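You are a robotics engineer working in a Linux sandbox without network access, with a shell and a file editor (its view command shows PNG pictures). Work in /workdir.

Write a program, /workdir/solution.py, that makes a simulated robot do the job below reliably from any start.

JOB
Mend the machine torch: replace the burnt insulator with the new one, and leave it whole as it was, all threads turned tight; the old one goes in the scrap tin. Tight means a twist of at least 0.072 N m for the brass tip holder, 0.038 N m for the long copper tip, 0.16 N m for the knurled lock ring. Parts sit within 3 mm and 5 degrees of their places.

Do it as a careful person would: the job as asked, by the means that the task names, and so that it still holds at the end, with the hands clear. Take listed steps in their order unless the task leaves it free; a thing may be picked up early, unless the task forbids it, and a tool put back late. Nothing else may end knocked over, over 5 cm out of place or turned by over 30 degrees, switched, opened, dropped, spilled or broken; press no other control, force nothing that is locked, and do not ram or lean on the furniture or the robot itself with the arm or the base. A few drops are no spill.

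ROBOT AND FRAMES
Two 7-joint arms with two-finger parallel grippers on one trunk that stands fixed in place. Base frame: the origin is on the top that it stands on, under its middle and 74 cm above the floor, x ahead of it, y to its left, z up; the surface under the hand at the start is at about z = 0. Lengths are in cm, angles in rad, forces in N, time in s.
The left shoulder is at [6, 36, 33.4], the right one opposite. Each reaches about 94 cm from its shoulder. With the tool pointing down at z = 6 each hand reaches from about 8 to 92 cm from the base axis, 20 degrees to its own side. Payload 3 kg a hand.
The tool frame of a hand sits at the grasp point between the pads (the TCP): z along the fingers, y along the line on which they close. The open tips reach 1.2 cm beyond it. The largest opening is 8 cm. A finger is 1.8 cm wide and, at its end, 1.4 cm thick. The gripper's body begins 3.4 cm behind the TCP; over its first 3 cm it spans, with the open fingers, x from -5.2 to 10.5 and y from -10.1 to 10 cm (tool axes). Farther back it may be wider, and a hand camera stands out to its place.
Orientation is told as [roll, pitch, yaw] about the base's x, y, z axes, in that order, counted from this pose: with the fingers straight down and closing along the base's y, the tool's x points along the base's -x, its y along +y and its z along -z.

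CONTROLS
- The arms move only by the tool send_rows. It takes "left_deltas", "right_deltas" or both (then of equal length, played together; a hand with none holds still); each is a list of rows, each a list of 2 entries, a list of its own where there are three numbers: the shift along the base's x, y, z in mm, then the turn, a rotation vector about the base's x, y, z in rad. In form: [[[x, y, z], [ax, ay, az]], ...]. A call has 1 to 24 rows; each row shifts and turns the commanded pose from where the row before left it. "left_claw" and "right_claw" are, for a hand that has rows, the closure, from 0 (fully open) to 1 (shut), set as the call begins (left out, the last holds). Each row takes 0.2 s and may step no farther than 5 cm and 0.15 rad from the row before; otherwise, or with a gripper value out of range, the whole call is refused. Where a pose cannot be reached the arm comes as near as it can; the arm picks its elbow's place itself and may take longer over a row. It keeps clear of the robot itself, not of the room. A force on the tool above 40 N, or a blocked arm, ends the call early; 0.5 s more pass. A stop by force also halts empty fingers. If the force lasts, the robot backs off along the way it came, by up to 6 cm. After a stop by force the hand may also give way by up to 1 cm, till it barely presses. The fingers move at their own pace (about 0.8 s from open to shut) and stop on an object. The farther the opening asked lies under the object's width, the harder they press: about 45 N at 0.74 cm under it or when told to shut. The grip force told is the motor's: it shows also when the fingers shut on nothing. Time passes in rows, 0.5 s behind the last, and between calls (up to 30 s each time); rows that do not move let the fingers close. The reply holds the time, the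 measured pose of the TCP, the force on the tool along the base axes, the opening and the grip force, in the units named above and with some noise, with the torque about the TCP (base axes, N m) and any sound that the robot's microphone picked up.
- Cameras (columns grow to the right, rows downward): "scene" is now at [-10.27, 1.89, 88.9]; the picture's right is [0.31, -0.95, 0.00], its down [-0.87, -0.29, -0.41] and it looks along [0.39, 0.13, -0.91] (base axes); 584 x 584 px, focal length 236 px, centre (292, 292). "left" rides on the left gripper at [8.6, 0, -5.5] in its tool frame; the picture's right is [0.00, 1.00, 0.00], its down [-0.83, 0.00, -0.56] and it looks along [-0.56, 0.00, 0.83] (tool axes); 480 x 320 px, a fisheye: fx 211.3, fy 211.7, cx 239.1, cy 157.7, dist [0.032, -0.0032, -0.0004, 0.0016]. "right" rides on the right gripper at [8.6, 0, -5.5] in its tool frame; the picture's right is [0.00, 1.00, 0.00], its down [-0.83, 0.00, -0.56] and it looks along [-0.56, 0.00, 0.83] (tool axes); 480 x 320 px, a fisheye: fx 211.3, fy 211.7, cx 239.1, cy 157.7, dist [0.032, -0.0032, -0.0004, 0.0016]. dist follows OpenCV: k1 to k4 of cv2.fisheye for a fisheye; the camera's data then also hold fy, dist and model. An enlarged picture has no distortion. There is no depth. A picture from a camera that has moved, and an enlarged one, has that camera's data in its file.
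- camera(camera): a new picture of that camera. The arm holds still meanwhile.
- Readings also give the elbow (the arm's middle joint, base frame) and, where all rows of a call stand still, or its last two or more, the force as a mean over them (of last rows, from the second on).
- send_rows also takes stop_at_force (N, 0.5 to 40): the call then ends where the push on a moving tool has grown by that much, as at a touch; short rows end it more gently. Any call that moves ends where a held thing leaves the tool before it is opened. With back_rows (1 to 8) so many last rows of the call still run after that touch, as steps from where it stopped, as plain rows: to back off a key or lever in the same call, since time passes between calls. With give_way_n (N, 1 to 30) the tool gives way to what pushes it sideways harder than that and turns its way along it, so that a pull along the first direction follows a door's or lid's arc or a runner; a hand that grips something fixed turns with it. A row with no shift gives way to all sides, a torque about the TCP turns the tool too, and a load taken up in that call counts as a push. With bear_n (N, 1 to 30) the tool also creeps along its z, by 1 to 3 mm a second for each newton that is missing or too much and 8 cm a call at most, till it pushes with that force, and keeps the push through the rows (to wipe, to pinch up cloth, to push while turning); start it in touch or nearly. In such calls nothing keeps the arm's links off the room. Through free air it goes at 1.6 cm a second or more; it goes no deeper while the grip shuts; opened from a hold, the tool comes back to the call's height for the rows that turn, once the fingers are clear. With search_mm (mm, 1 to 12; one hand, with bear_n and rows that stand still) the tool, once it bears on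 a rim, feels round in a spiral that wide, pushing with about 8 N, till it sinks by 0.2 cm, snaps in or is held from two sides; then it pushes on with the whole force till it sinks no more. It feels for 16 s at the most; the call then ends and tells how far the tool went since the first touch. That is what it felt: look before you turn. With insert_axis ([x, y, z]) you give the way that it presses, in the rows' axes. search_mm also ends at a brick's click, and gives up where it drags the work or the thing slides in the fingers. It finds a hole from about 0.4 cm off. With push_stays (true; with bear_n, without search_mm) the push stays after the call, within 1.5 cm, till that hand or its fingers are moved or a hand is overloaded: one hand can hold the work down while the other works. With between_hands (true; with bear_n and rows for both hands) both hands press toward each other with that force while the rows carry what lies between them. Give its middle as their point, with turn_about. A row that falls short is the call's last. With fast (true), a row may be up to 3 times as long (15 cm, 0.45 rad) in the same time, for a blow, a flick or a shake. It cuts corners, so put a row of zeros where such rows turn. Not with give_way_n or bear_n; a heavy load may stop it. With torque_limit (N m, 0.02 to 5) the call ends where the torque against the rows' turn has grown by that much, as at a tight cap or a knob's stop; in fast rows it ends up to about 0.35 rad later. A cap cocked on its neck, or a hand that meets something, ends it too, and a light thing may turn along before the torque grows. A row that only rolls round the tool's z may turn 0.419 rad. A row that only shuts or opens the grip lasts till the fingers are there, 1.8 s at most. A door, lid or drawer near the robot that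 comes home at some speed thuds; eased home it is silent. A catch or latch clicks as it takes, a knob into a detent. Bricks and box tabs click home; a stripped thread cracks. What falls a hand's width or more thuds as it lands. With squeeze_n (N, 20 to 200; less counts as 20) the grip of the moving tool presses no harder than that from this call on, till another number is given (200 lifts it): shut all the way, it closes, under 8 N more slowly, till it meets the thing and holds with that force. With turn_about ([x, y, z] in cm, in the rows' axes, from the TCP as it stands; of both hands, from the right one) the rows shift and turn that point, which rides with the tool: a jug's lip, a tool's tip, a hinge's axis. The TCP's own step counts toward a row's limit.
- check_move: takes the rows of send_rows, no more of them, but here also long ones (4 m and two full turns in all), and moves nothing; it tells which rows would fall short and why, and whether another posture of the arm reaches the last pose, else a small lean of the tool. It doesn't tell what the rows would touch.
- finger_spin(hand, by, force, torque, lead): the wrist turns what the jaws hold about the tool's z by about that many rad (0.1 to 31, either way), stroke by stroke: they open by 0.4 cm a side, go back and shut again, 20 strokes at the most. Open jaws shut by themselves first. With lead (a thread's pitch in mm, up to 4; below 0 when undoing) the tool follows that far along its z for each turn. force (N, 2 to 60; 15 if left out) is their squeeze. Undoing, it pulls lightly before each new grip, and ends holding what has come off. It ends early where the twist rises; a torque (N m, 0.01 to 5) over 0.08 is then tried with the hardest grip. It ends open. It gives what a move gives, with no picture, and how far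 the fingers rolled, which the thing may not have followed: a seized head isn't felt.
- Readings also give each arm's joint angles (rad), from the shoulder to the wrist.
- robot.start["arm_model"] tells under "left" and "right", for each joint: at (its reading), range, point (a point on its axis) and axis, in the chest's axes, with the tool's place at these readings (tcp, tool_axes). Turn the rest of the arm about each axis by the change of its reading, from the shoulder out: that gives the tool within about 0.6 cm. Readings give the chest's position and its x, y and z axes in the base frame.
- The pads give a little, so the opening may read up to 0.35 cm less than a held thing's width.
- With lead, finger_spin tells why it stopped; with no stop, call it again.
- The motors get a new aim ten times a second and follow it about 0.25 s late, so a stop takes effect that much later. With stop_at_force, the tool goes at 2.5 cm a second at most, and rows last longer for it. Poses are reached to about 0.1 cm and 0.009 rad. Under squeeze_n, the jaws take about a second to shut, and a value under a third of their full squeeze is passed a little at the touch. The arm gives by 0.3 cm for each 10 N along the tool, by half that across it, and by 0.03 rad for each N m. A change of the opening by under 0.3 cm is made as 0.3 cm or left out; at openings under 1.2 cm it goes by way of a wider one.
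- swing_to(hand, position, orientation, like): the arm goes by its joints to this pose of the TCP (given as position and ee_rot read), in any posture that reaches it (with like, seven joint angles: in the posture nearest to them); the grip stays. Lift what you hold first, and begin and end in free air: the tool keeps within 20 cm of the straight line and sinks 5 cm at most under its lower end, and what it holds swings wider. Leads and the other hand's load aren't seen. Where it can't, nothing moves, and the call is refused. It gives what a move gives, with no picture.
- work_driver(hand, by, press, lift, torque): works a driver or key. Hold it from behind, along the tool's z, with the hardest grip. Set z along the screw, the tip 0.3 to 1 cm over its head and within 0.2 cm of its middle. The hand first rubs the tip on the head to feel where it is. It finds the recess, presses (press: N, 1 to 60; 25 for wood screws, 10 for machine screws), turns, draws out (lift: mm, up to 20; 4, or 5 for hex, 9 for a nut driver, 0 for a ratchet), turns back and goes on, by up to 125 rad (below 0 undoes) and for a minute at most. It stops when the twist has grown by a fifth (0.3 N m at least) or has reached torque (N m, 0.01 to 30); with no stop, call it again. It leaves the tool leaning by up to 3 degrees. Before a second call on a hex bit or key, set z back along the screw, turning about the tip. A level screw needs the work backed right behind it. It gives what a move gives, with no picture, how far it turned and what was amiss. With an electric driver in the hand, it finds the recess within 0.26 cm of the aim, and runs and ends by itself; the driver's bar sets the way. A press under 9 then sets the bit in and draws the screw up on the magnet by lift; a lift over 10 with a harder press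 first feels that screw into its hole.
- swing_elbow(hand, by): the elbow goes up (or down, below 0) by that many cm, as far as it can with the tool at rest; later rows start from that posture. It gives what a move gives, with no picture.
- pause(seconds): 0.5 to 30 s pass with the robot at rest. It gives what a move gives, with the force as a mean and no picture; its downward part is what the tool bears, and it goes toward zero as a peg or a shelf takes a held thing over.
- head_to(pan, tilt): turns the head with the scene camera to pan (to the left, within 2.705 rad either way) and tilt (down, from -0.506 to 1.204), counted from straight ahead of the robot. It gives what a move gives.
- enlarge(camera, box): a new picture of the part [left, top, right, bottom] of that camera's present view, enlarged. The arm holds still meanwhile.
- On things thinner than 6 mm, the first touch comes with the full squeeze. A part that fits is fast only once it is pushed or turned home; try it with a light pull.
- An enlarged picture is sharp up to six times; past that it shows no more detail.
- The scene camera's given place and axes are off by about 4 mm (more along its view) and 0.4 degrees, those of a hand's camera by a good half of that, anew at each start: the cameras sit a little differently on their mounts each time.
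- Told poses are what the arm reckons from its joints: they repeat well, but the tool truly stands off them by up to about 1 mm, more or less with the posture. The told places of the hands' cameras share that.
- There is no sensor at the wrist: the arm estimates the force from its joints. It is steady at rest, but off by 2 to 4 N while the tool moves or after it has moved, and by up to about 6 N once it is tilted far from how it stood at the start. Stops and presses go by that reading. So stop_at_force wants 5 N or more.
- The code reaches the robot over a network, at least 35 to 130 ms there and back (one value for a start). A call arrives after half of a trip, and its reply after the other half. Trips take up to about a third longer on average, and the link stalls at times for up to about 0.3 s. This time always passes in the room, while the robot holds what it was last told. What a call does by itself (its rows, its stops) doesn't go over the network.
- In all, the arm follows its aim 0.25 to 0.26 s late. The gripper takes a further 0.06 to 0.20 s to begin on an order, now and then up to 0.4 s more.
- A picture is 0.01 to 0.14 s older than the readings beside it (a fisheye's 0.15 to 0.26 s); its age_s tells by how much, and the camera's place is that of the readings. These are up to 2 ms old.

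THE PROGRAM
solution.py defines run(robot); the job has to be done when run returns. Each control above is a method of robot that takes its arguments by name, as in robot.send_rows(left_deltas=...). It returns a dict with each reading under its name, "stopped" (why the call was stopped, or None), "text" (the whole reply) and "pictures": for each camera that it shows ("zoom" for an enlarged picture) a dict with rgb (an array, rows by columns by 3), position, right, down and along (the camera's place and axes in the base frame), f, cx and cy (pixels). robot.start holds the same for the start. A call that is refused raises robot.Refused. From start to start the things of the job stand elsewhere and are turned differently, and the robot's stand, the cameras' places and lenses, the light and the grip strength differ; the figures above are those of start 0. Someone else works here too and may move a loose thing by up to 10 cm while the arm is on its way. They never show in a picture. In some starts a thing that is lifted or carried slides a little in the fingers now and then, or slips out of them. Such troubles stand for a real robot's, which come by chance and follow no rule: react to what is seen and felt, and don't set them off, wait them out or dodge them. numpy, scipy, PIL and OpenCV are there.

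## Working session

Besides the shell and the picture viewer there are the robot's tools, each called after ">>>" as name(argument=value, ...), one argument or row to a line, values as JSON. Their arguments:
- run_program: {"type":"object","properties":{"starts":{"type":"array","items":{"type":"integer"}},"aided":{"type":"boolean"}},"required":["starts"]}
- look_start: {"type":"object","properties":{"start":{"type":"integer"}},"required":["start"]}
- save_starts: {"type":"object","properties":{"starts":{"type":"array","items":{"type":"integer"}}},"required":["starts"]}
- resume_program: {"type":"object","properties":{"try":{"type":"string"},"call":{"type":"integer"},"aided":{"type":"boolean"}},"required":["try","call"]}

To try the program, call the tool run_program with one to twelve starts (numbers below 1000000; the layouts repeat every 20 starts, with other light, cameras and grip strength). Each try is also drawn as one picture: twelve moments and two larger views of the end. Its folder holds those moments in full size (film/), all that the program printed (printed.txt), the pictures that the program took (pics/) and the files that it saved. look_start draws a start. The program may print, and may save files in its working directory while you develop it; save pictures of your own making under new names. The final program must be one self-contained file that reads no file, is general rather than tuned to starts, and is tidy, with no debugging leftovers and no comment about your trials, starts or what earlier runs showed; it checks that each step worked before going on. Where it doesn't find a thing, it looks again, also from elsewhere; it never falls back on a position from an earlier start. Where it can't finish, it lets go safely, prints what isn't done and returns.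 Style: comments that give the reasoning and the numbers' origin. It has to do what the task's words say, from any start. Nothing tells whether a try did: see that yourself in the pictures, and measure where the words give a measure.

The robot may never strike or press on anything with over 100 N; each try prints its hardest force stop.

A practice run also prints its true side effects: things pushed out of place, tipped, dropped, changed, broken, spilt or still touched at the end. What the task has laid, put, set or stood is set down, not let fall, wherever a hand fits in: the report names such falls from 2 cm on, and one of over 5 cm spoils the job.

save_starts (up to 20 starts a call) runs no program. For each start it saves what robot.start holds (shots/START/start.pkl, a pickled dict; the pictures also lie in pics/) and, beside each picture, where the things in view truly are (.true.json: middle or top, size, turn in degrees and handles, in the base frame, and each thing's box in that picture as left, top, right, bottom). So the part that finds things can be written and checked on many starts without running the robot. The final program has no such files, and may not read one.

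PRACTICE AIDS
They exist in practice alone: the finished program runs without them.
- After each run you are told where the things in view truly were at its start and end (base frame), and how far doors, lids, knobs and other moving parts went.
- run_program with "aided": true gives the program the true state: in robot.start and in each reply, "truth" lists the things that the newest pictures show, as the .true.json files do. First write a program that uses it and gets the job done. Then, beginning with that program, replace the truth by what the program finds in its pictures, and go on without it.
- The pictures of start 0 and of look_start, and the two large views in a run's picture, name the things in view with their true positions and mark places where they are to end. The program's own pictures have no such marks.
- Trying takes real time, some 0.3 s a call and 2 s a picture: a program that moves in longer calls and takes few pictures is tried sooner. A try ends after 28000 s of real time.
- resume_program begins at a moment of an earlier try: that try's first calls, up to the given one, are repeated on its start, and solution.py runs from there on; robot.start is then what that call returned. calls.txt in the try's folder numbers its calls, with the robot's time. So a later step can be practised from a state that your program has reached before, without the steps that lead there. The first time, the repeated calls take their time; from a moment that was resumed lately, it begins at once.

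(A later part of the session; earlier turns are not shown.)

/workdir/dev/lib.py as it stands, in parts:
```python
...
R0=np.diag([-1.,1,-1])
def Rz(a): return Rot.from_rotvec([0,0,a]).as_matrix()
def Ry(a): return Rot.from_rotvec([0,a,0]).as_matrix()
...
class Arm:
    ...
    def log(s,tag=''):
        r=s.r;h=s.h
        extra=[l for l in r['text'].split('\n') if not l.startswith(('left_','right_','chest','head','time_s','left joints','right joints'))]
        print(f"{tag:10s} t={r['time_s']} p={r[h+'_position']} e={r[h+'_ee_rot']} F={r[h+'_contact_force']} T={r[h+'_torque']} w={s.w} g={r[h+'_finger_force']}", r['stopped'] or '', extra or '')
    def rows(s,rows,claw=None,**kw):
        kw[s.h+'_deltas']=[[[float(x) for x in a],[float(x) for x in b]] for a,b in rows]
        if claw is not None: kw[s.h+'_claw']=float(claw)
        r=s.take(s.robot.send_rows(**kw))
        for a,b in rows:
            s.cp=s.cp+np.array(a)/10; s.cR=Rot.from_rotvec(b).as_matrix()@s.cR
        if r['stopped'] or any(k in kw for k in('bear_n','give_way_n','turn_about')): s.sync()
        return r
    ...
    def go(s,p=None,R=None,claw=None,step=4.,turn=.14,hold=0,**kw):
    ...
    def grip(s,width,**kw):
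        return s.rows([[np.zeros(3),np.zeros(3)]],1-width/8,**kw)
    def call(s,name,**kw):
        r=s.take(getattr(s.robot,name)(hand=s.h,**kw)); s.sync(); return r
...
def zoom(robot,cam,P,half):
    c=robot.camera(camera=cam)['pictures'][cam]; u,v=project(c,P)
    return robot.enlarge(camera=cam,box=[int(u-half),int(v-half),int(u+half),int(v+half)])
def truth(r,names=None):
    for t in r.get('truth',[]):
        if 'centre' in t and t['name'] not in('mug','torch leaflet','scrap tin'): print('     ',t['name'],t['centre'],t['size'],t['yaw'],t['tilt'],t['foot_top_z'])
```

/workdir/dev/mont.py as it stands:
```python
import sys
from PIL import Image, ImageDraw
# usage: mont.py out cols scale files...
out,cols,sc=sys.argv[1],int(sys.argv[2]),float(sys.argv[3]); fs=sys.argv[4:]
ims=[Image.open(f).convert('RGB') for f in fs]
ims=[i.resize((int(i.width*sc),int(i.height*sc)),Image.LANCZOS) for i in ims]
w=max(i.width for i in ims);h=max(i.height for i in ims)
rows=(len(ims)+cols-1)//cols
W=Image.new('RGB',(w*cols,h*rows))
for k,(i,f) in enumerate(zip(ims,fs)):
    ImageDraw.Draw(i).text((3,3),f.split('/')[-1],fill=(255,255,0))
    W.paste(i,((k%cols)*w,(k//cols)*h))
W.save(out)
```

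View /tmp/m.png

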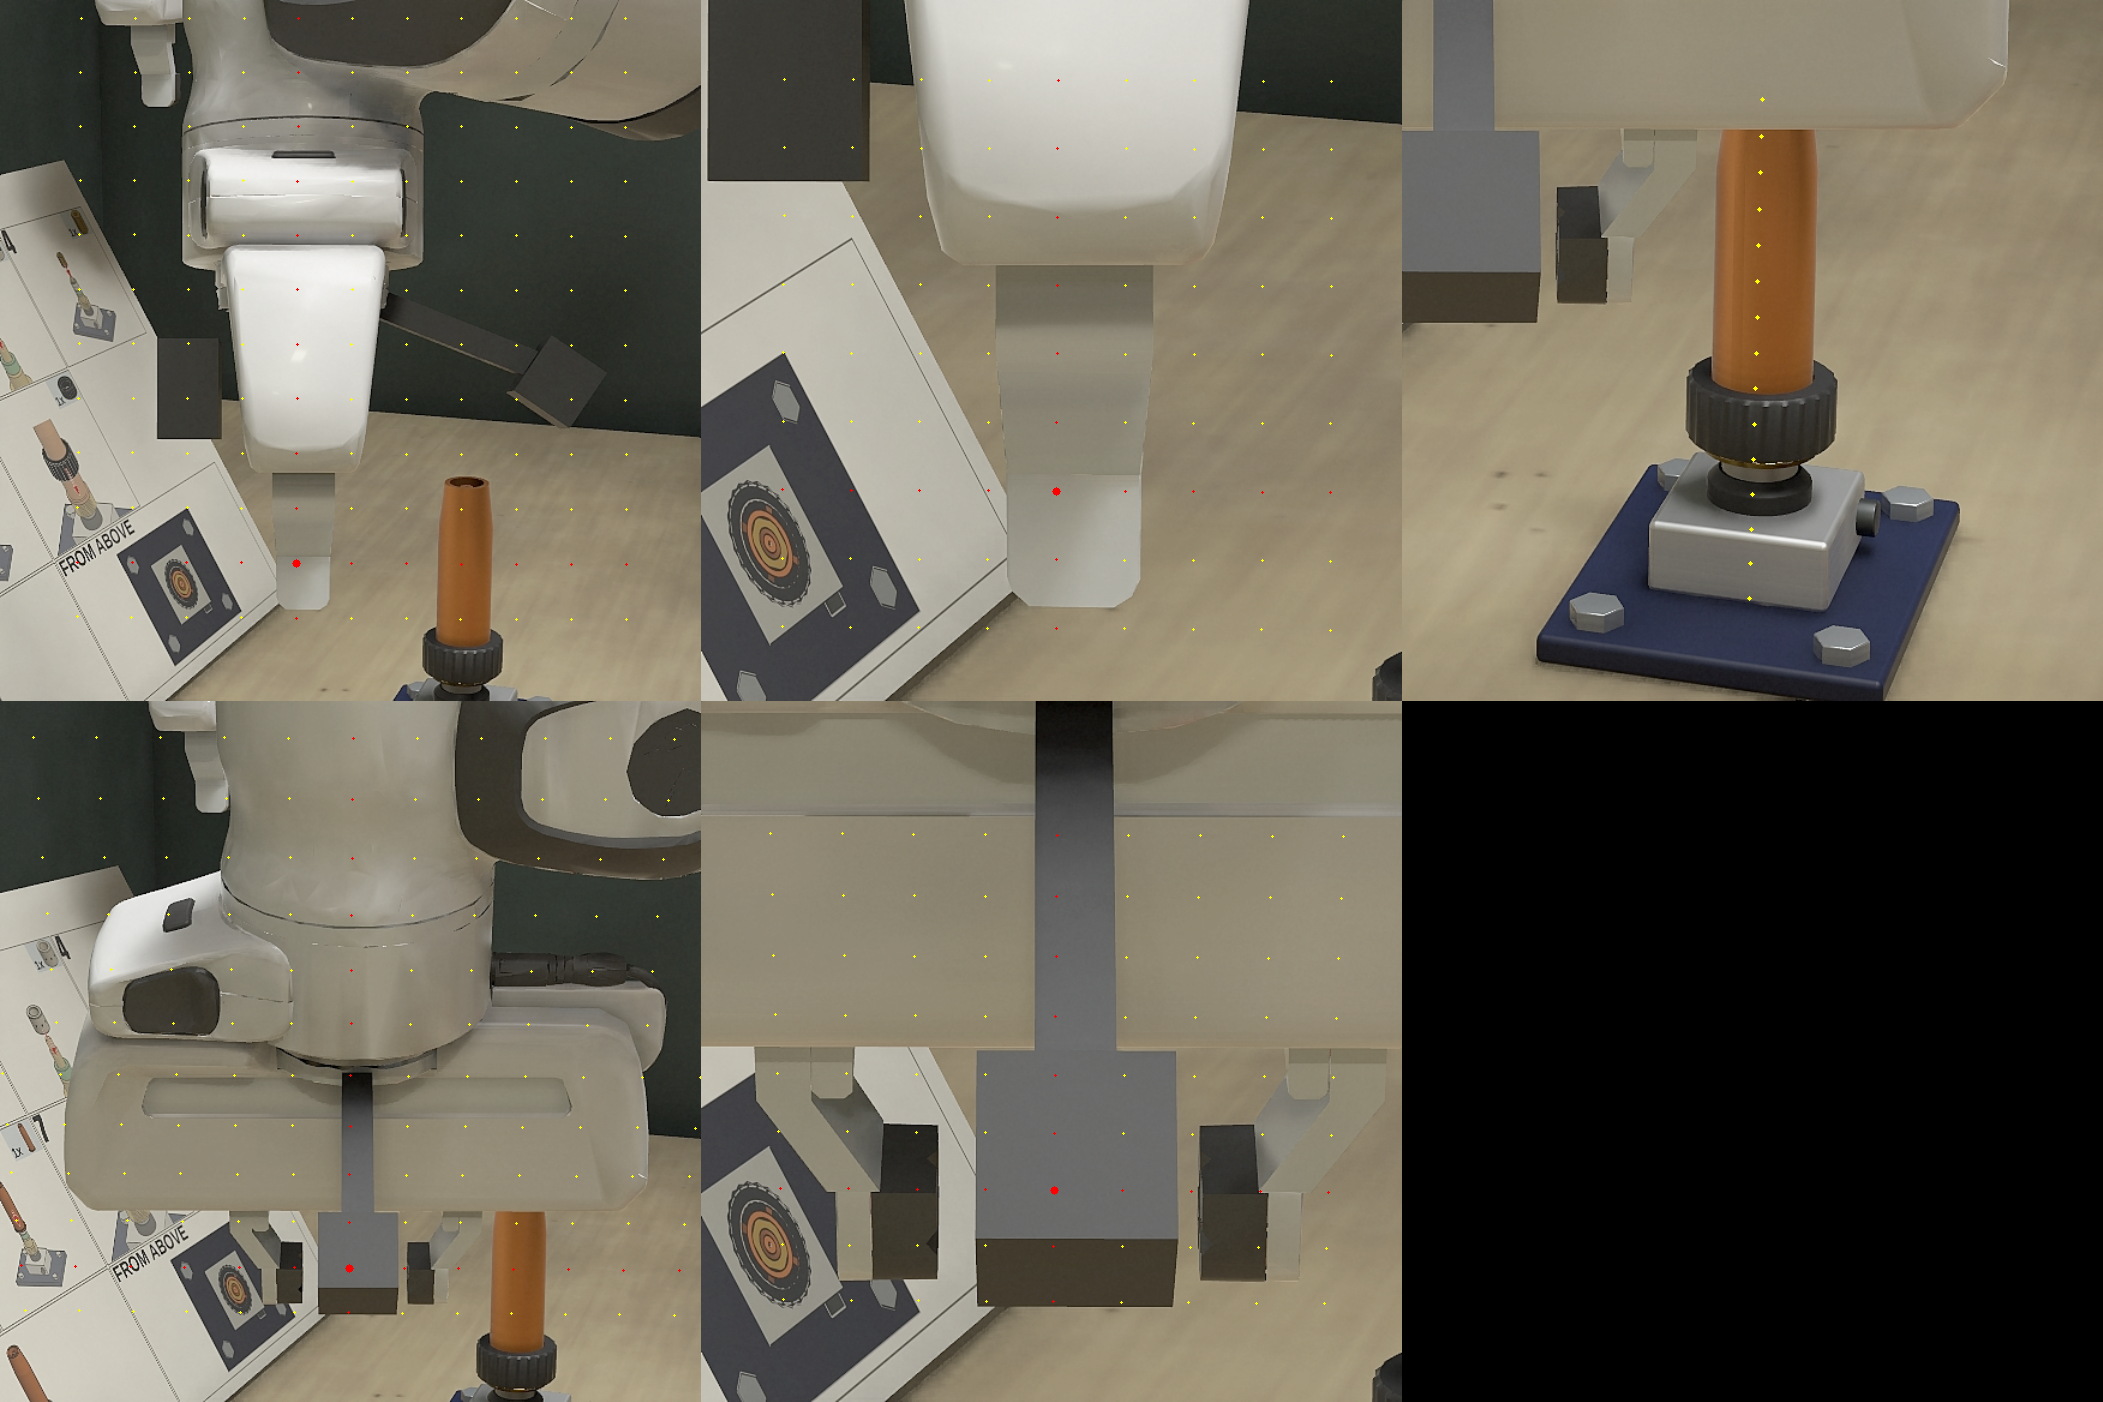

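```bash
cd /workdir
cat > dev/kin.py <<'EOF'
import sys; sys.path.insert(0,'/workdir/dev')
from lib import *
S=pickle.load(open('/workdir/shots/0/start.pkl','rb'))
def rot(a,t):
    K=np.array([[0,-a[2],a[1]],[a[2],0,-a[0]],[-a[1],a[0],0]]); return np.eye(3)+np.sin(t)*K+(1-np.cos(t))*K@K
def fk(h,q):
    m=S['arm_model'][h]; R=np.eye(3); t=np.array(S['chest position'],float); P=[];A=[]
    for i in range(7):
        a=np.array(m['axis'][i]); a/=np.linalg.norm(a); p=np.array(m['point'][i])
        P.append(R@p+t); A.append(R@a)
        Q=rot(a,q[i]-m['at'][i]); t=t+R@(p-Q@p); R=R@Q
    return R@np.array(m['tcp'])+t, R@np.array(m['tool_axes']).T, np.array(P), np.array(A)
def ik(h,p,R,q,it=150,qref=None):
    rg=np.array(S['arm_model'][h]['range']); q=np.array(q,float)
    for _ in range(it):
        x,X,P,A=fk(h,q); e=np.r_[(p-x)/30,Rot.from_matrix(R@X.T).as_rotvec()]
        if np.abs(e).max()<2e-4: return q,True
        J=np.vstack([np.cross(A,x-P).T/30,A.T])
        W=np.diag(np.clip(np.minimum(q-rg[:,0],rg[:,1]-q)/.5,.02,1))
        dq=W@J.T@np.linalg.solve(J@W@J.T+1e-4*np.eye(6),e); dq*=min(1,.3/np.abs(dq).max())
        q=np.clip(q+dq,rg[:,0]+.03,rg[:,1]-.03)
    return q,False
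def slant(psi,th): return Rz(psi+np.pi)@Ry(th)@R0
if __name__=='__main__':
    print(slant(0,np.radians(50)).round(2))
    rng=np.random.default_rng(0)
    for T in ([27,-12],[32,-2],[32,8],[27,3]):
      for h in('right','left'):
        rg=np.array(S['arm_model'][h]['range']); out=[]
        for psi in range(-150,151,15):
            R=slant(np.radians(psi),np.radians(50)); best=None
            for k in range(8):
                q,ok=ik(h,np.array([*T,5.5]),R,np.array([.5,0,.3,2.5,0,.8,0])+rng.normal(size=7)*[.5,.4,.5,.2,1,.4,1.8],60)
                if ok:
                    P=fk(h,q)[2]; mg=np.minimum(q-rg[:,0],rg[:,1]-q).min()
                    if P[3][2]>45 and (best is None or mg>best[0]): best=(mg,q,P[4])
            if best: out.append(f"{psi}:{best[0]:.2f} q7={best[1][6]:.1f} w={best[2].round().astype(int).tolist()}")
        print(T,h,' | '.join(out))
EOF
time python3 dev/kin.py
```

```text
[[ 0.64 -0.    0.77]
 [-0.   -1.   -0.  ]
 [ 0.77  0.   -0.64]]
[27, -12] right -150:0.68 q7=-0.0 w=[36, -7, 26] | -135:0.70 q7=0.3 w=[36, -7, 25] | -120:0.72 q7=0.3 w=[35, -4, 25] | -105:0.69 q7=0.2 w=[31, -2, 25] | -90:0.64 q7=0.1 w=[28, -2, 26] | -75:0.59 q7=0.1 w=[25, -2, 26] | -60:0.50 q7=-0.0 w=[22, -3, 26] | -45:0.39 q7=-0.2 w=[19, -6, 25] | -30:0.31 q7=-0.2 w=[17, -8, 25] | -15:0.23 q7=-0.2 w=[17, -11, 25] | 0:0.16 q7=-0.1 w=[17, -13, 26] | 15:0.13 q7=0.0 w=[17, -15, 26] | 30:0.08 q7=-0.0 w=[18, -17, 26] | 75:0.11 q7=-0.0 w=[25, -22, 26] | 90:0.17 q7=-0.1 w=[28, -22, 26] | 105:0.22 q7=0.0 w=[29, -22, 26] | 120:0.26 q7=0.2 w=[31, -22, 25] | 135:0.36 q7=0.1 w=[33, -20, 25] | 150:0.45 q7=0.1 w=[35, -18, 26]
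[27, -12] left -150:0.92 q7=0.5 w=[34, -3, 25] | -135:0.81 q7=0.5 w=[32, -1, 25] | -120:0.74 q7=0.4 w=[29, -1, 25] | -105:0.76 q7=0.1 w=[29, -2, 25] | -90:0.38 q7=0.2 w=[25, -2, 25] | -75:0.03 q7=0.3 w=[22, -3, 25] | -60:0.03 q7=-0.5 w=[25, 0, 25] | -45:0.36 q7=-0.6 w=[22, -1, 25] | -30:0.72 q7=-0.3 w=[19, -5, 25] | -15:0.73 q7=-0.4 w=[18, -6, 25] | 0:0.79 q7=-0.5 w=[16, -8, 25] | 15:0.91 q7=-0.5 w=[16, -11, 25] | 30:1.02 q7=-0.4 w=[16, -14, 25] | 45:0.99 q7=-0.4 w=[17, -17, 25] | 60:0.98 q7=-0.4 w=[19, -19, 25] | 75:0.92 q7=-0.3 w=[22, -21, 25] | 90:0.87 q7=-0.2 w=[25, -22, 25] | 105:0.84 q7=-0.0 w=[29, -22, 26] | 120:0.84 q7=0.0 w=[32, -21, 26] | 135:0.87 q7=0.2 w=[36, -18, 25] | 150:0.91 q7=0.3 w=[38, -15, 25]
[32, -2] right -150:1.07 q7=0.1 w=[41, 3, 26] | -135:1.08 q7=0.1 w=[40, 4, 25] | -120:1.08 q7=-0.1 w=[37, 7, 26] | -105:1.07 q7=-0.0 w=[34, 8, 26] | -90:1.01 q7=-0.1 w=[31, 8, 25] | -75:0.94 q7=-0.2 w=[28, 8, 25] | -60:0.84 q7=-0.2 w=[25, 6, 25] | -45:0.73 q7=-0.3 w=[23, 4, 25] | -30:0.63 q7=-0.3 w=[22, 1, 25] | -15:0.53 q7=-0.3 w=[21, -2, 25] | 0:0.47 q7=-0.3 w=[22, -4, 25] | 15:0.41 q7=-0.2 w=[23, -7, 25] | 30:0.32 q7=-0.4 w=[24, -10, 25] | 75:0.31 q7=0.2 w=[27, -11, 25] | 90:0.44 q7=0.1 w=[31, -12, 25] | 105:0.49 q7=0.2 w=[33, -12, 25] | 120:0.53 q7=0.3 w=[35, -13, 25] | 135:0.63 q7=0.3 w=[38, -11, 25] | 150:0.71 q7=0.3 w=[40, -10, 25]
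[32, -2] left -150:0.79 q7=0.4 w=[40, 6, 25] | -135:0.64 q7=0.6 w=[36, 10, 24] | -120:0.60 q7=0.4 w=[34, 9, 25] | -105:0.56 q7=0.2 w=[33, 9, 25] | -90:0.56 q7=-0.0 w=[32, 8, 26] | -75:0.27 q7=0.4 w=[26, 7, 25] | -45:0.09 q7=-1.0 w=[28, 12, 23] | -30:0.41 q7=-0.4 w=[24, 6, 25] | -15:0.53 q7=-0.2 w=[23, 3, 25] | 0:0.56 q7=-0.4 w=[21, 1, 25] | 15:0.63 q7=-0.4 w=[21, -1, 25] | 30:0.73 q7=-0.4 w=[21, -4, 25] | 45:0.86 q7=-0.3 w=[23, -8, 25] | 60:0.97 q7=-0.2 w=[25, -10, 25] | 75:1.07 q7=-0.2 w=[28, -12, 25] | 90:1.05 q7=-0.3 w=[29, -12, 25] | 105:1.02 q7=-0.1 w=[34, -12, 26] | 120:1.01 q7=-0.0 w=[37, -11, 26] | 135:1.01 q7=0.0 w=[39, -9, 26] | 150:1.04 q7=0.2 w=[42, -6, 25]
[32, 8] right -150:0.92 q7=0.3 w=[42, 11, 25] | -135:0.87 q7=0.2 w=[41, 14, 25] | -120:0.87 q7=0.0 w=[37, 17, 26] | -105:0.89 q7=-0.2 w=[33, 18, 25] | -90:0.93 q7=-0.3 w=[30, 18, 25] | -75:0.95 q7=-0.3 w=[27, 17, 25] | -60:1.03 q7=-0.4 w=[24, 16, 25] | -45:1.05 q7=-0.4 w=[22, 13, 25] | -30:0.94 q7=-0.4 w=[21, 10, 25] | -15:0.81 q7=-0.5 w=[21, 7, 25] | 0:0.72 q7=-0.5 w=[21, 4, 25] | 15:0.66 q7=-0.5 w=[23, 1, 25] | 30:0.54 q7=-0.4 w=[25, -1, 25] | 45:0.21 q7=-0.6 w=[28, -3, 24] | 60:0.03 q7=1.1 w=[18, 0, 22] | 75:0.21 q7=1.0 w=[21, -3, 22] | 90:0.56 q7=0.3 w=[30, -2, 25] | 105:0.70 q7=0.1 w=[34, -2, 25] | 120:0.73 q7=0.5 w=[34, -3, 25] | 135:0.81 q7=0.5 w=[37, -3, 25] | 150:0.91 q7=0.5 w=[39, -1, 25]
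[32, 8] left -150:0.62 q7=0.3 w=[40, 15, 25] | -135:0.53 q7=0.2 w=[38, 17, 25] | -120:0.43 q7=0.3 w=[35, 18, 25] | -105:0.36 q7=0.2 w=[33, 19, 25] | -90:0.34 q7=0.0 w=[32, 18, 26] | -75:0.30 q7=-0.1 w=[30, 18, 26] | -60:0.05 q7=0.1 w=[26, 16, 26] | -30:0.16 q7=-0.2 w=[24, 15, 25] | -15:0.28 q7=-0.1 w=[22, 12, 25] | 0:0.32 q7=-0.2 w=[22, 10, 25] | 15:0.38 q7=-0.3 w=[21, 8, 25] | 30:0.46 q7=-0.3 w=[22, 5, 25] | 45:0.56 q7=-0.2 w=[23, 2, 25] | 60:0.66 q7=-0.1 w=[26, 0, 25] | 75:0.76 q7=-0.0 w=[29, -2, 26] | 90:0.86 q7=0.1 w=[33, -2, 26] | 105:0.89 q7=0.0 w=[35, -2, 26] | 120:0.93 q7=0.2 w=[39, 0, 25] | 135:0.94 q7=0.4 w=[42, 3, 25] | 150:0.90 q7=0.0 w=[41, 3, 26]
[27, 3] right -150:1.09 q7=0.2 w=[37, 7, 25] | -135:1.06 q7=0.1 w=[35, 10, 26] | -120:1.05 q7=-0.0 w=[32, 12, 26] | -105:1.05 q7=-0.0 w=[29, 13, 26] | -90:1.08 q7=-0.2 w=[25, 13, 25] | -75:1.04 q7=-0.1 w=[23, 13, 25] | -60:0.97 q7=-0.1 w=[21, 11, 25] | -45:0.86 q7=-0.2 w=[18, 9, 25] | -30:0.74 q7=-0.3 w=[17, 6, 25] | -15:0.63 q7=-0.3 w=[16, 3, 25] | 0:0.54 q7=-0.4 w=[16, 0, 25] | 15:0.47 q7=-0.3 w=[18, -3, 25] | 30:0.49 q7=0.1 w=[18, -2, 26] | 45:0.18 q7=-0.2 w=[21, -6, 25] | 75:0.10 q7=0.3 w=[22, -6, 25] | 90:0.44 q7=0.2 w=[25, -7, 25] | 105:0.50 q7=0.2 w=[28, -7, 25] | 120:0.53 q7=0.3 w=[30, -8, 25] | 135:0.59 q7=0.4 w=[32, -7, 25] | 150:0.70 q7=0.4 w=[35, -5, 25]
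[27, 3] left -150:0.56 q7=0.3 w=[35, 11, 25] | -135:0.48 q7=0.3 w=[32, 12, 25] | -120:0.40 q7=0.3 w=[30, 13, 25] | -105:0.39 q7=0.0 w=[29, 13, 26] | -90:0.31 q7=0.1 w=[26, 13, 26] | -75:0.15 q7=-0.0 w=[24, 13, 26] | -45:0.06 q7=-0.2 w=[21, 12, 25] | -30:0.30 q7=-0.1 w=[19, 9, 26] | -15:0.33 q7=-0.2 w=[17, 7, 25] | 0:0.39 q7=-0.2 w=[17, 5, 25] | 15:0.46 q7=-0.3 w=[16, 3, 25] | 30:0.55 q7=-0.2 w=[17, 0, 25] | 45:0.66 q7=-0.2 w=[19, -3, 25] | 60:0.78 q7=-0.0 w=[22, -6, 26] | 75:0.86 q7=0.1 w=[25, -7, 26] | 90:0.92 q7=0.1 w=[28, -7, 26] | 105:0.96 q7=0.2 w=[32, -6, 25] | 120:0.97 q7=0.3 w=[34, -5, 25] | 135:0.96 q7=-0.1 w=[33, -5, 25] | 150:0.90 q7=0.6 w=[39, 2, 24]
real	0m9.688s
user	0m9.411s
sys	0m0.116s
```

```bash
cd /workdir; cat >> dev/lib.py <<'EOF'
def slant(psi,th=50): return Rz(np.radians(psi)+np.pi)@Ry(np.radians(th))@R0
def eul(R): return Rot.from_matrix(R@R0.T).as_euler('xyz').tolist()
def arc(A,G,psi0,psi1,dz=0,claw=None,th=50,step=8,d=.3,**kw):
    n=int(np.ceil(abs(psi1-psi0)/step)); p=A.cp.copy(); R=A.cR.copy(); rows=[]
    for k in range(1,n+1):
        Rk=slant(psi0+(psi1-psi0)*k/n,th); pk=np.array(G)+[0,0,dz*k/n]-d*Rk[:,2]
        rows.append([(pk-p)*10,Rot.from_matrix(Rk@R.T).as_rotvec()]); p,R=pk,Rk
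    return A.rows(rows,claw,**kw)
def T1(r,name):
    for t in r.get('truth',[]):
        if t['name']==name and 'centre' in t: return t
EOF
cat > solution.py <<'EOF'
import sys; sys.path.insert(0,'/workdir/dev')
from lib import *
from kin import ik
def run(robot):
    L=Arm(robot,'left'); A=Arm(robot,'right')
    T=np.array([32,-2.]); 
    L.go([45,45,38])
    A.go([35,-15,36])
    R=slant(-55); p=np.array([*T,22])-.3*R[:,2]
    q,ok=ik('right',p,R,[.6,0,.3,2.3,-1.8,1.,-.2]); print(q,ok)
    q2,ok=ik('right',p,R,[.6,0,.3,2.3,1.8,1.,-.2]); print(q2,ok)
    if abs(q2[6])<abs(q[6]): q=q2
    A.call('swing_to',position=p.tolist(),orientation=eul(R),like=q.tolist()); A.log('swing'); print(A.q, A.r['right_elbow'])
    A.go(p,R,claw=1-5.2/8); A.log()
    G=np.array([*T,5.45])
    A.go(G-.3*R[:,2],R,step=2,stop_at_force=8); A.log('down'); print(A.q, A.r['right_elbow'])
    robot.camera(camera='right'); zoom(robot,'scene',G,40)
    for k in range(4):
        A.grip(0,squeeze_n=25); A.log('grip')
        arc(A,G,-55,15,.02); A.log('turn'); print(A.q, A.r['right_elbow']); truth(A.r)
        if k==0: zoom(robot,'scene',G,60)
        A.grip(4.8); A.log('open')
        G[2]+=.02
        arc(A,G,15,-55); A.log('back');print(A.q, A.r['right_elbow'])
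EOF
```

```text
(no output)
```

>>> run_program(
  starts=[0],
  aided=true,
)

```text
start 0: the program ran to its end; ended at 45 s after 26 calls; force stops 0; side effects: none; picture: runs/005_start0/film.png
truly, at the start (base frame, cm): long copper nozzle middle [32.0, -2.0, 9.8], turned -90.0 degrees; knurled lock ring middle [32.0, -2.0, 5.4], turned -90.0 degrees; scrap tin top [37.6, 26.0, 0.4], turned -59.0 degrees; torch leaflet middle [52.7, -10.3, 13.3], turned -73.0 degrees; mug middle [66.0, 46.0, 4.8], turned 50.0 degrees; scrap tin middle [37.6, 26.0, 1.5], turned -59.0 degrees
truly, at the end (base frame, cm): new insulator middle [19.9, -12.7, 0.5], turned 115.0 degrees; long copper nozzle middle [32.0, -2.0, 9.8], turned -90.0 degrees; brass tip holder middle [32.0, -2.0, 10.7], turned -90.0 degrees; long copper tip middle [32.0, -2.0, 12.5], turned -90.0 degrees; knurled lock ring middle [32.0, -2.0, 5.5], turned -168.0 degrees; scrap tin top [37.6, 26.0, 0.4], turned -59.0 degrees; torch leaflet middle [52.7, -10.3, 13.3], turned -73.0 degrees; scrap tin middle [37.6, 26.0, 1.5], turned -59.0 degrees; mug middle [66.0, 46.0, 4.8], turned 50.0 degrees
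long copper tip [32.0, -2.0, 12.5] [1.0, 1.0, 2.9] -90.0 0 [11.1, 14.0]
      knurled lock ring [32.0, -2.0, 5.4] [3.9, 3.7, 1.7] 50.0 0 [4.6, 6.3]
open       t=27.7 p=[31.83, -1.96, 5.67] e=[-0.007, 0.88, -2.893] F=[2.0, 2.0, 3.3] T=[-0.18, 0.45, -0.02] w=4.78 g=0.0  
back       t=30.1 p=[31.87, -1.79, 5.65] e=[-0.004, 0.876, 2.173] F=[3.8, 1.1, 2.0] T=[0.11, 0.48, -0.21] w=4.78 g=0.2  
[0.801, 0.527, 0.375, 2.238, -0.948, 1.253, -0.274] [19.5, -17.72, 56.8]
grip       t=31.4 p=[31.92, -1.74, 5.65] e=[-0.004, 0.876, 2.173] F=[7.1, 2.9, 1.1] T=[0.0, 0.43, -0.28] w=3.72 g=21.7  
turn       t=33.8 p=[31.86, -1.94, 5.69] e=[-0.003, 0.881, -2.887] F=[3.4, 6.3, 1.2] T=[-0.04, 0.25, -0.06] w=3.72 g=21.9  
[0.757, 0.309, 0.293, 2.635, -2.183, 0.813, -0.284] [16.83, -22.5, 61.09]
      new insulator [19.9, -12.7, 0.5] [2.0, 1.9, 1.0] 115.0 0 [0.0, 1.0]
      long copper nozzle [32.0, -2.0, 9.8] [3.1, 2.9, 8.8] -90.0 0 [5.4, 14.2]
      brass tip holder [32.0, -2.0, 10.7] [1.6, 1.8, 2.2] -90.0 0 [9.6, 11.8]
      long copper tip [32.0, -2.0, 12.5] [1.0, 1.0, 2.9] -90.0 0 [11.1, 14.0]
      knurled lock ring [32.0, -2.0, 5.5] [3.9, 3.7, 1.7] 121.0 0 [4.6, 6.3]
open       t=35.2 p=[31.85, -1.94, 5.68] e=[-0.002, 0.881, -2.885] F=[0.8, 2.7, 1.0] T=[-0.05, 0.24, -0.1] w=4.81 g=0.0  
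back       t=37.5 p=[31.82, -1.76, 5.61] e=[-0.002, 0.878, 2.173] F=[3.0, 1.1, 2.8] T=[0.06, 0.4, -0.02] w=4.81 g=0.1  
[0.805, 0.531, 0.374, 2.234, -0.948, 1.255, -0.272] [19.5, -17.6, 56.79]
grip       t=38.9 p=[31.93, -1.75, 5.66] e=[-0.005, 0.878, 2.171] F=[6.9, 2.2, 2.0] T=[-0.02, 0.4, -0.09] w=3.74 g=21.7  
turn       t=41.2 p=[31.83, -1.94, 5.7] e=[-0.005, 0.88, -2.887] F=[2.3, 6.6, 3.6] T=[-0.12, 0.07, 0.05] w=3.72 g=21.7  
[0.757, 0.309, 0.291, 2.635, -2.183, 0.81, -0.284] [16.81, -22.5, 61.12]
      new insulator [19.9, -12.7, 0.5] [2.0, 1.9, 1.0] 115.0 0 [0.0, 1.0]
      long copper nozzle [32.0, -2.0, 9.8] [3.1, 2.9, 8.8] -90.0 0 [5.4, 14.2]
      brass tip holder [32.0, -2.0, 10.7] [1.6, 1.8, 2.2] -90.0 0 [9.6, 11.8]
      long copper tip [32.0, -2.0, 12.5] [1.0, 1.0, 2.9] -90.0 0 [11.1, 14.0]
      knurled lock ring [32.0, -2.0, 5.5] [3.9, 3.7, 1.7] -168.0 0 [4.6, 6.3]
open       t=42.6 p=[31.83, -1.94, 5.69] e=[-0.005, 0.88, -2.887] F=[1.3, 1.6, 1.7] T=[-0.14, 0.18, 0.03] w=4.84 g=0.0  
back       t=45.0 p=[31.85, -1.82, 5.61] e=[0.0, 0.873, 2.169] F=[4.3, 1.4, 2.5] T=[0.08, 0.35, -0.12] w=4.84 g=0.0  
[0.803, 0.527, 0.372, 2.236, -0.944, 1.251, -0.276] [19.49, -17.7, 56.81]
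```

```bash
cd /workdir/runs/005_start0; head -24 printed.txt | grep -v '^   '; ls pics; python3 ../../dev/mont.py /tmp/m.png 3 1 pics/*zoom.png pics/00[1-9]_right.png
```

```text
[ 0.75981887  0.11526205  0.45529963  2.29828994 -0.73662337  1.41192004
 -0.57210857] True
[ 0.84523784  0.11085781  0.3682981   2.29927198 -0.72921803  1.40551667
 -0.57801632] True
swing      t=6.3 p=[31.84, -1.81, 22.17] e=[0.003, 0.869, 2.189] F=[3.0, 1.8, 3.0] T=[-0.03, 0.37, -0.04] w=8.01 g=0.0  
[0.719, 0.115, 0.497, 2.3, -0.738, 1.41, -0.572] [11.6, -25.9, 63.98]
down       t=14.7 p=[31.91, -1.75, 5.64] e=[0.004, 0.878, 2.177] F=[3.6, 0.4, 2.5] T=[0.04, 0.38, 0.02] w=5.2 g=0.0  
[0.799, 0.532, 0.377, 2.232, -0.948, 1.258, -0.278] [19.6, -17.69, 56.8]
grip       t=16.5 p=[31.91, -1.76, 5.65] e=[0.004, 0.878, 2.177] F=[3.5, 0.1, 2.8] T=[0.06, 0.37, 0.02] w=3.69 g=22.2  
turn       t=18.8 p=[31.89, -1.95, 5.67] e=[0.0, 0.88, -2.882] F=[2.5, 7.7, 3.0] T=[-0.25, 0.34, 0.12] w=3.69 g=21.0  
[0.754, 0.311, 0.295, 2.635, -2.183, 0.812, -0.288] [16.92, -22.51, 61.09]
open       t=20.3 p=[31.89, -1.95, 5.66] e=[0.0, 0.88, -2.882] F=[1.4, 2.4, 3.0] T=[-0.2, 0.3, 0.07] w=4.78 g=0.1  
back       t=22.7 p=[31.83, -1.82, 5.61] e=[0.002, 0.878, 2.176] F=[4.4, 1.7, 1.6] T=[-0.03, 0.47, -0.24] w=4.78 g=0.0  
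[0.801, 0.531, 0.375, 2.236, -0.948, 1.255, -0.276] [19.6, -17.7, 56.82]
grip       t=24.0 p=[31.89, -1.75, 5.63] e=[0.0, 0.876, 2.176] F=[8.4, 2.7, 1.0] T=[-0.06, 0.54, -0.3] w=3.69 g=22.5  
turn       t=26.4 p=[31.83, -1.95, 5.68] e=[-0.009, 0.881, -2.894] F=[4.6, 5.8, 3.3] T=[-0.19, 0.43, 0.01] w=3.69 g=22.2  
[0.756, 0.311, 0.295, 2.635, -2.18, 0.813, -0.281] [16.79, -22.5, 61.1]
000_left.json
000_left.png
000_right.json
000_right.png
000_scene.json
000_scene.png
008_right.json
008_right.png
009_scene.json
009_scene.png
010_zoom.json
010_zoom.png
013_scene.json
013_scene.png
014_zoom.json
014_zoom.png
```

View /workdir/runs/005_start0/film.png

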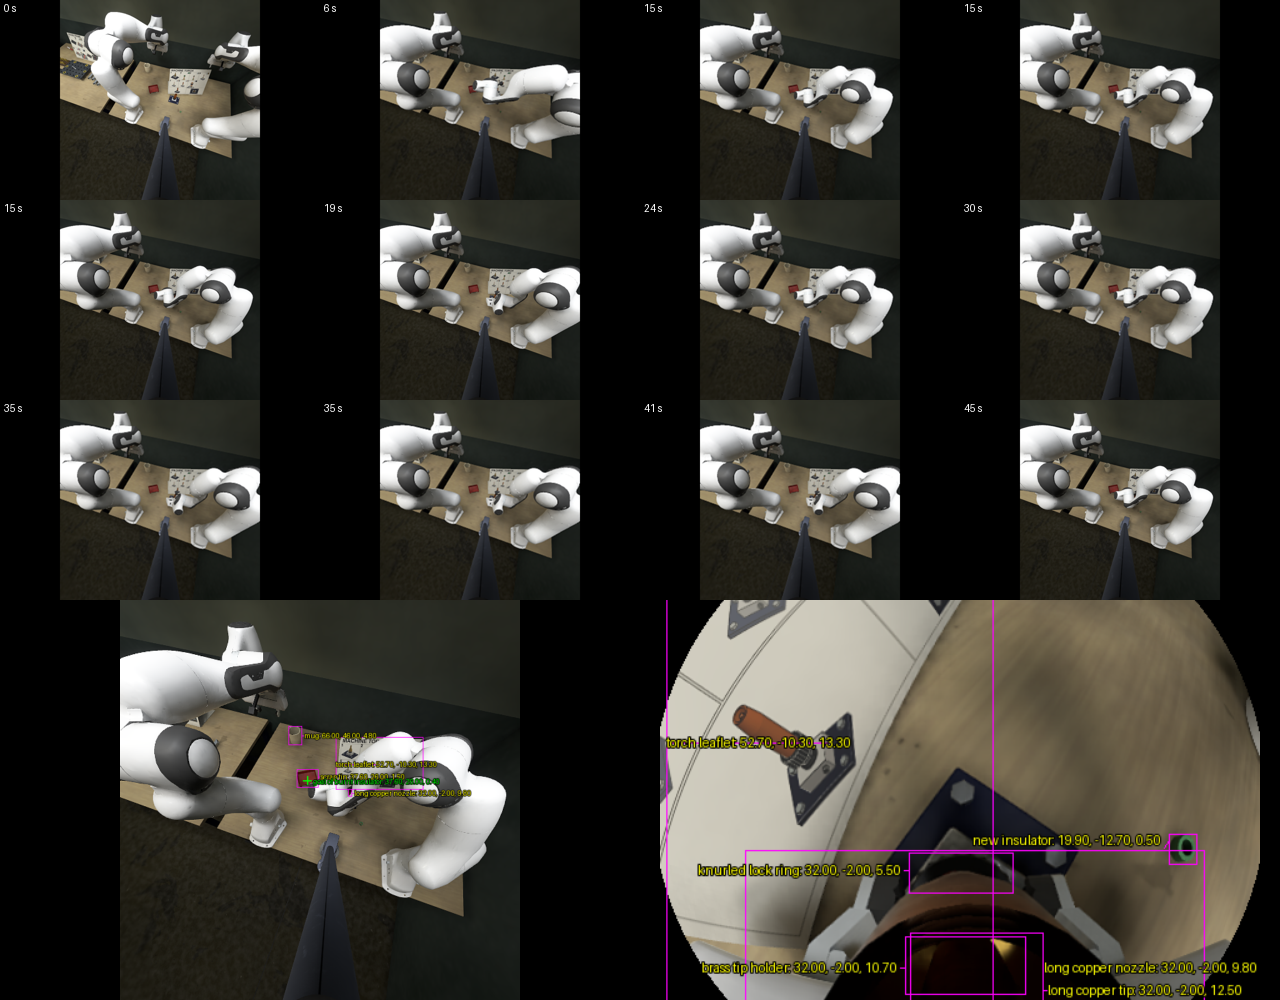

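```bash
cd /workdir; cat > solution.py <<'EOF'
import sys; sys.path.insert(0,'/workdir/dev')
from lib import *
from kin import ik
def run(robot):
    L=Arm(robot,'left'); A=Arm(robot,'right')
    T=np.array([32,-2.]); 
    L.go([45,45,38])
    A.go([35,-15,36])
    R=slant(-55); p=np.array([*T,22])-.3*R[:,2]
    q,ok=ik('right',p,R,[.6,0,.3,2.3,-1.8,1.,-.2])
    A.call('swing_to',position=p.tolist(),orientation=eul(R),like=q.tolist()); A.log('swing')
    A.cp,A.cR=p.copy(),R.copy()
    A.go(p,R,claw=1-5.2/8); A.log()
    G=np.array([*T,5.45])
    A.go(G-.3*R[:,2],R,step=2,stop_at_force=8); A.log('down')
    for k in range(36):
        A.grip(0,squeeze_n=25)
        arc(A,G,-55,17,.03); G[2]+=.03; z0=A.p[2]; F0=A.F
        t=T1(A.r,'knurled lock ring')
        A.go(A.cp+[0,0,.3],hold=2); z1=A.p[2]; F1=A.F
        t2=T1(A.r,'knurled lock ring')
        print(k,'call',t['centre'],t['foot_top_z'],t['yaw'],'z',z0,'rise',round(z1-z0,2),'dF',(F1-F0).round(1),t2['foot_top_z'],t2['tilt'],[l for l in A.r['text'].split('\n') if 'sound' in l])
        A.go(A.cp-[0,0,.3])
        if t2['foot_top_z'][0]-t['foot_top_z'][0]>.15: break
        A.grip(4.8)
        arc(A,G,17,-55)
    A.grip(4.8); truth(A.r)
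    A.go(A.cp+[0,0,14]); truth(A.r)
    A.go(A.cp+[-0,0,3],slant(0,60))
    robot.camera(camera='right')
EOF
```

```text
(no output)
```

>>> run_program(
  starts=[0],
  aided=true,
)

```text
start 0: the program ran to its end; ended at 303 s after 193 calls; force stops 0; side effects: none; picture: runs/006_start0/film.png
truly, at the start (base frame, cm): long copper nozzle middle [32.0, -2.0, 9.8], turned -90.0 degrees; knurled lock ring middle [32.0, -2.0, 5.4], turned -90.0 degrees; scrap tin top [37.6, 26.0, 0.4], turned -59.0 degrees; torch leaflet middle [52.7, -10.3, 13.3], turned -73.0 degrees; mug middle [66.0, 46.0, 4.8], turned 50.0 degrees; scrap tin middle [37.6, 26.0, 1.5], turned -59.0 degrees
truly, at the end (base frame, cm): long copper nozzle middle [32.0, -2.0, 9.8], turned -90.0 degrees; brass tip holder middle [32.0, -2.0, 10.7], turned -90.0 degrees; long copper tip middle [32.0, -2.0, 12.5], turned -90.0 degrees; knurled lock ring middle [32.0, -2.0, 6.3], turned -19.0 degrees; scrap tin top [37.6, 26.0, 0.4], turned -59.0 degrees; torch leaflet middle [52.7, -10.3, 13.3], turned -73.0 degrees; scrap tin middle [37.6, 26.0, 1.5], turned -59.0 degrees; mug middle [66.0, 46.0, 4.8], turned 50.0 degrees
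.0, 5.6] [4.8, 6.5] -163.0 z 5.68 rise 0.0 dF [-0.1  3.  -9.5] [4.8, 6.5] 0 []
9 call [32.0, -2.0, 5.7] [4.8, 6.5] -91.0 z 5.67 rise 0.0 dF [ 0.   2.1 -9.4] [4.8, 6.5] 0 []
10 call [32.0, -2.0, 5.7] [4.9, 6.6] -19.0 z 5.68 rise 0.0 dF [ 0.6  2.8 -6.8] [4.9, 6.6] 0 []
11 call [32.0, -2.0, 5.7] [4.9, 6.6] 54.0 z 5.67 rise 0.0 dF [ 0.4  2.7 -6.6] [4.9, 6.6] 0 []
12 call [32.0, -2.0, 5.8] [4.9, 6.6] 126.0 z 5.65 rise 0.01 dF [ 0.3  2.8 -9.8] [4.9, 6.6] 0 []
13 call [32.0, -2.0, 5.8] [4.9, 6.6] -163.0 z 5.66 rise 0.0 dF [  0.2   2.7 -10.1] [4.9, 6.6] 0 []
14 call [32.0, -2.0, 5.8] [5.0, 6.7] -91.0 z 5.65 rise 0.0 dF [ 0.7  1.5 -9.5] [5.0, 6.7] 0 []
15 call [32.0, -2.0, 5.9] [5.0, 6.7] -18.0 z 5.68 rise 0.0 dF [-0.1  2.9 -9.9] [5.0, 6.7] 0 []
16 call [32.0, -2.0, 5.9] [5.0, 6.7] 53.0 z 5.66 rise 0.01 dF [ 0.   1.5 -6.4] [5.0, 6.7] 0 []
17 call [32.0, -2.0, 5.9] [5.1, 6.8] 125.0 z 5.66 rise 0.01 dF [ 2.8  2.3 -9.8] [5.1, 6.8] 0 []
18 call [32.0, -2.0, 5.9] [5.1, 6.8] -163.0 z 5.66 rise 0.01 dF [ 0.6  1.1 -9.6] [5.1, 6.8] 0 []
19 call [32.0, -2.0, 6.0] [5.1, 6.8] -91.0 z 5.72 rise 0.0 dF [ 0.   3.2 -9.3] [5.1, 6.8] 0 []
20 call [32.0, -2.0, 6.0] [5.2, 6.9] -19.0 z 5.65 rise 0.0 dF [ 0.3  2.2 -9.7] [5.2, 6.9] 0 []
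21 call [32.0, -2.0, 6.0] [5.2, 6.9] 53.0 z 5.65 rise 0.01 dF [  0.6   3.7 -10.1] [5.2, 6.9] 0 []
22 call [32.0, -2.0, 6.1] [5.2, 6.9] 125.0 z 5.72 rise 0.0 dF [ 0.3  2.  -9.2] [5.2, 6.9] 0 []
23 call [32.0, -2.0, 6.1] [5.2, 6.9] -163.0 z 5.71 rise 0.0 dF [ 0.2  3.2 -9.5] [5.2, 6.9] 0 []
24 call [32.0, -2.0, 6.1] [5.3, 7.0] -91.0 z 5.67 rise 0.01 dF [  0.2   2.9 -10. ] [5.3, 7.0] 0 []
25 call [32.0, -2.0, 6.2] [5.3, 7.0] -19.0 z 5.65 rise 0.0 dF [  1.3   3.  -10.6] [5.3, 7.0] 0 []
26 call [32.0, -2.0, 6.2] [5.3, 7.0] 53.0 z 5.7 rise 0.01 dF [ 0.6  1.5 -9.8] [5.3, 7.0] 0 []
27 call [32.0, -2.0, 6.2] [5.4, 7.1] 125.0 z 5.69 rise 0.01 dF [ 0.2  2.5 -6.6] [5.4, 7.1] 0 []
28 call [32.0, -2.0, 6.2] [5.4, 7.1] -163.0 z 5.68 rise 0.0 dF [ 0.2  2.3 -9.5] [5.4, 7.1] 0 []
29 call [32.0, -2.0, 6.3] [5.4, 7.1] -91.0 z 5.68 rise 0.0 dF [ 0.1  1.6 -6.6] [5.4, 7.1] 0 []
30 call [32.0, -2.0, 6.3] [5.4, 7.2] -19.0 z 5.68 rise 0.28 dF [-0.2 -1.6  0.6] [5.7, 7.4] 0 []
      long copper nozzle [32.0, -2.0, 9.8] [3.1, 2.9, 8.8] -90.0 0 [5.4, 14.2]
      knurled lock ring [32.0, -2.0, 6.3] [3.9, 3.7, 1.7] -19.0 0 [5.4, 7.1]
      long copper nozzle [32.0, -2.0, 9.8] [3.1, 2.9, 8.8] -90.0 0 [5.4, 14.2]
      knurled lock ring [32.0, -2.0, 6.3] [3.9, 3.7, 1.7] -19.0 0 [5.4, 7.1]
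```

```bash
cd /workdir; head -14 runs/006_start0/calls.txt; tail -12 runs/006_start0/calls.txt; head -8 runs/006_start0/printed.txt; cat > solution.py <<'EOF'
import sys; sys.path.insert(0,'/workdir/dev')
from lib import *
def run(robot):
    A=Arm(robot,'right'); A.log('start')
    Z=[0,0,0]
    def st(tag,dz=0,claw=None,n=2,**kw):
        A.rows([[[0,0,dz],Z]]+[[Z,Z]]*n,claw,**kw); A.log(tag)
    st('still')
    st('up3',3); st('still'); st('still')
    st('open',0,1-4.8/8); st('still')
    st('up3 free',3)
    st('shut',0,1); st('still')
    st('down3',-3); st('still')
    st('up3',3); st('still')
    st('down1',-1); st('open',0,1-4.8/8)
    st('shut',0,1)
    st('up2',2); st('open+0.01',0.01,1-4.8/8)
    st('down3',-3)
EOF
```

```text
1 1.9 s send_rows
2 4.1 s send_rows
3 6.3 s swing_to
4 7.4 s send_rows
5 14.6 s send_rows
6 16.2 s send_rows
7 18.5 s send_rows
8 19.7 s send_rows
9 20.4 s send_rows
10 21.8 s send_rows
11 24.1 s send_rows
12 25.5 s send_rows
13 27.9 s send_rows
14 29.0 s send_rows
182 289.4 s send_rows
183 290.1 s send_rows
184 291.5 s send_rows
185 293.9 s send_rows
186 295.2 s send_rows
187 297.6 s send_rows
188 298.7 s send_rows
189 299.4 s send_rows
190 300.4 s send_rows
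191 301.8 s send_rows
192 302.9 s send_rows
193 303.0 s camera
swing      t=6.3 p=[31.84, -1.81, 22.17] e=[0.003, 0.869, 2.189] F=[3.0, 1.8, 3.0] T=[-0.03, 0.37, -0.04] w=8.01 g=0.0  
           t=7.4 p=[31.85, -1.84, 22.17] e=[0.002, 0.869, 2.185] F=[3.3, 2.1, 2.9] T=[-0.04, 0.39, -0.07] w=5.2 g=0.0  
down       t=14.6 p=[31.87, -1.81, 5.64] e=[0.0, 0.869, 2.183] F=[4.2, 2.5, 1.9] T=[-0.1, 0.38, -0.06] w=5.2 g=0.0  
0 call [32.0, -2.0, 5.4] [4.6, 6.3] -18.0 z 5.63 rise 0.0 dF [ 0.8  1.5 -9.8] [4.6, 6.3] 0 []
1 call [32.0, -2.0, 5.4] [4.6, 6.3] 53.0 z 5.68 rise 0.0 dF [-0.3  1.6 -6.1] [4.6, 6.3] 0 []
2 call [32.0, -2.0, 5.5] [4.6, 6.3] 125.0 z 5.67 rise 0.0 dF [-0.1  1.6 -6.6] [4.6, 6.3] 0 []
3 call [32.0, -2.0, 5.5] [4.6, 6.3] -163.0 z 5.72 rise 0.0 dF [  0.2   3.6 -10.2] [4.6, 6.3] 0 []
4 call [32.0, -2.0, 5.5] [4.7, 6.4] -91.0 z 5.67 rise 0.0 dF [  0.5   3.3 -10. ] [4.7, 6.4] 0 []
```

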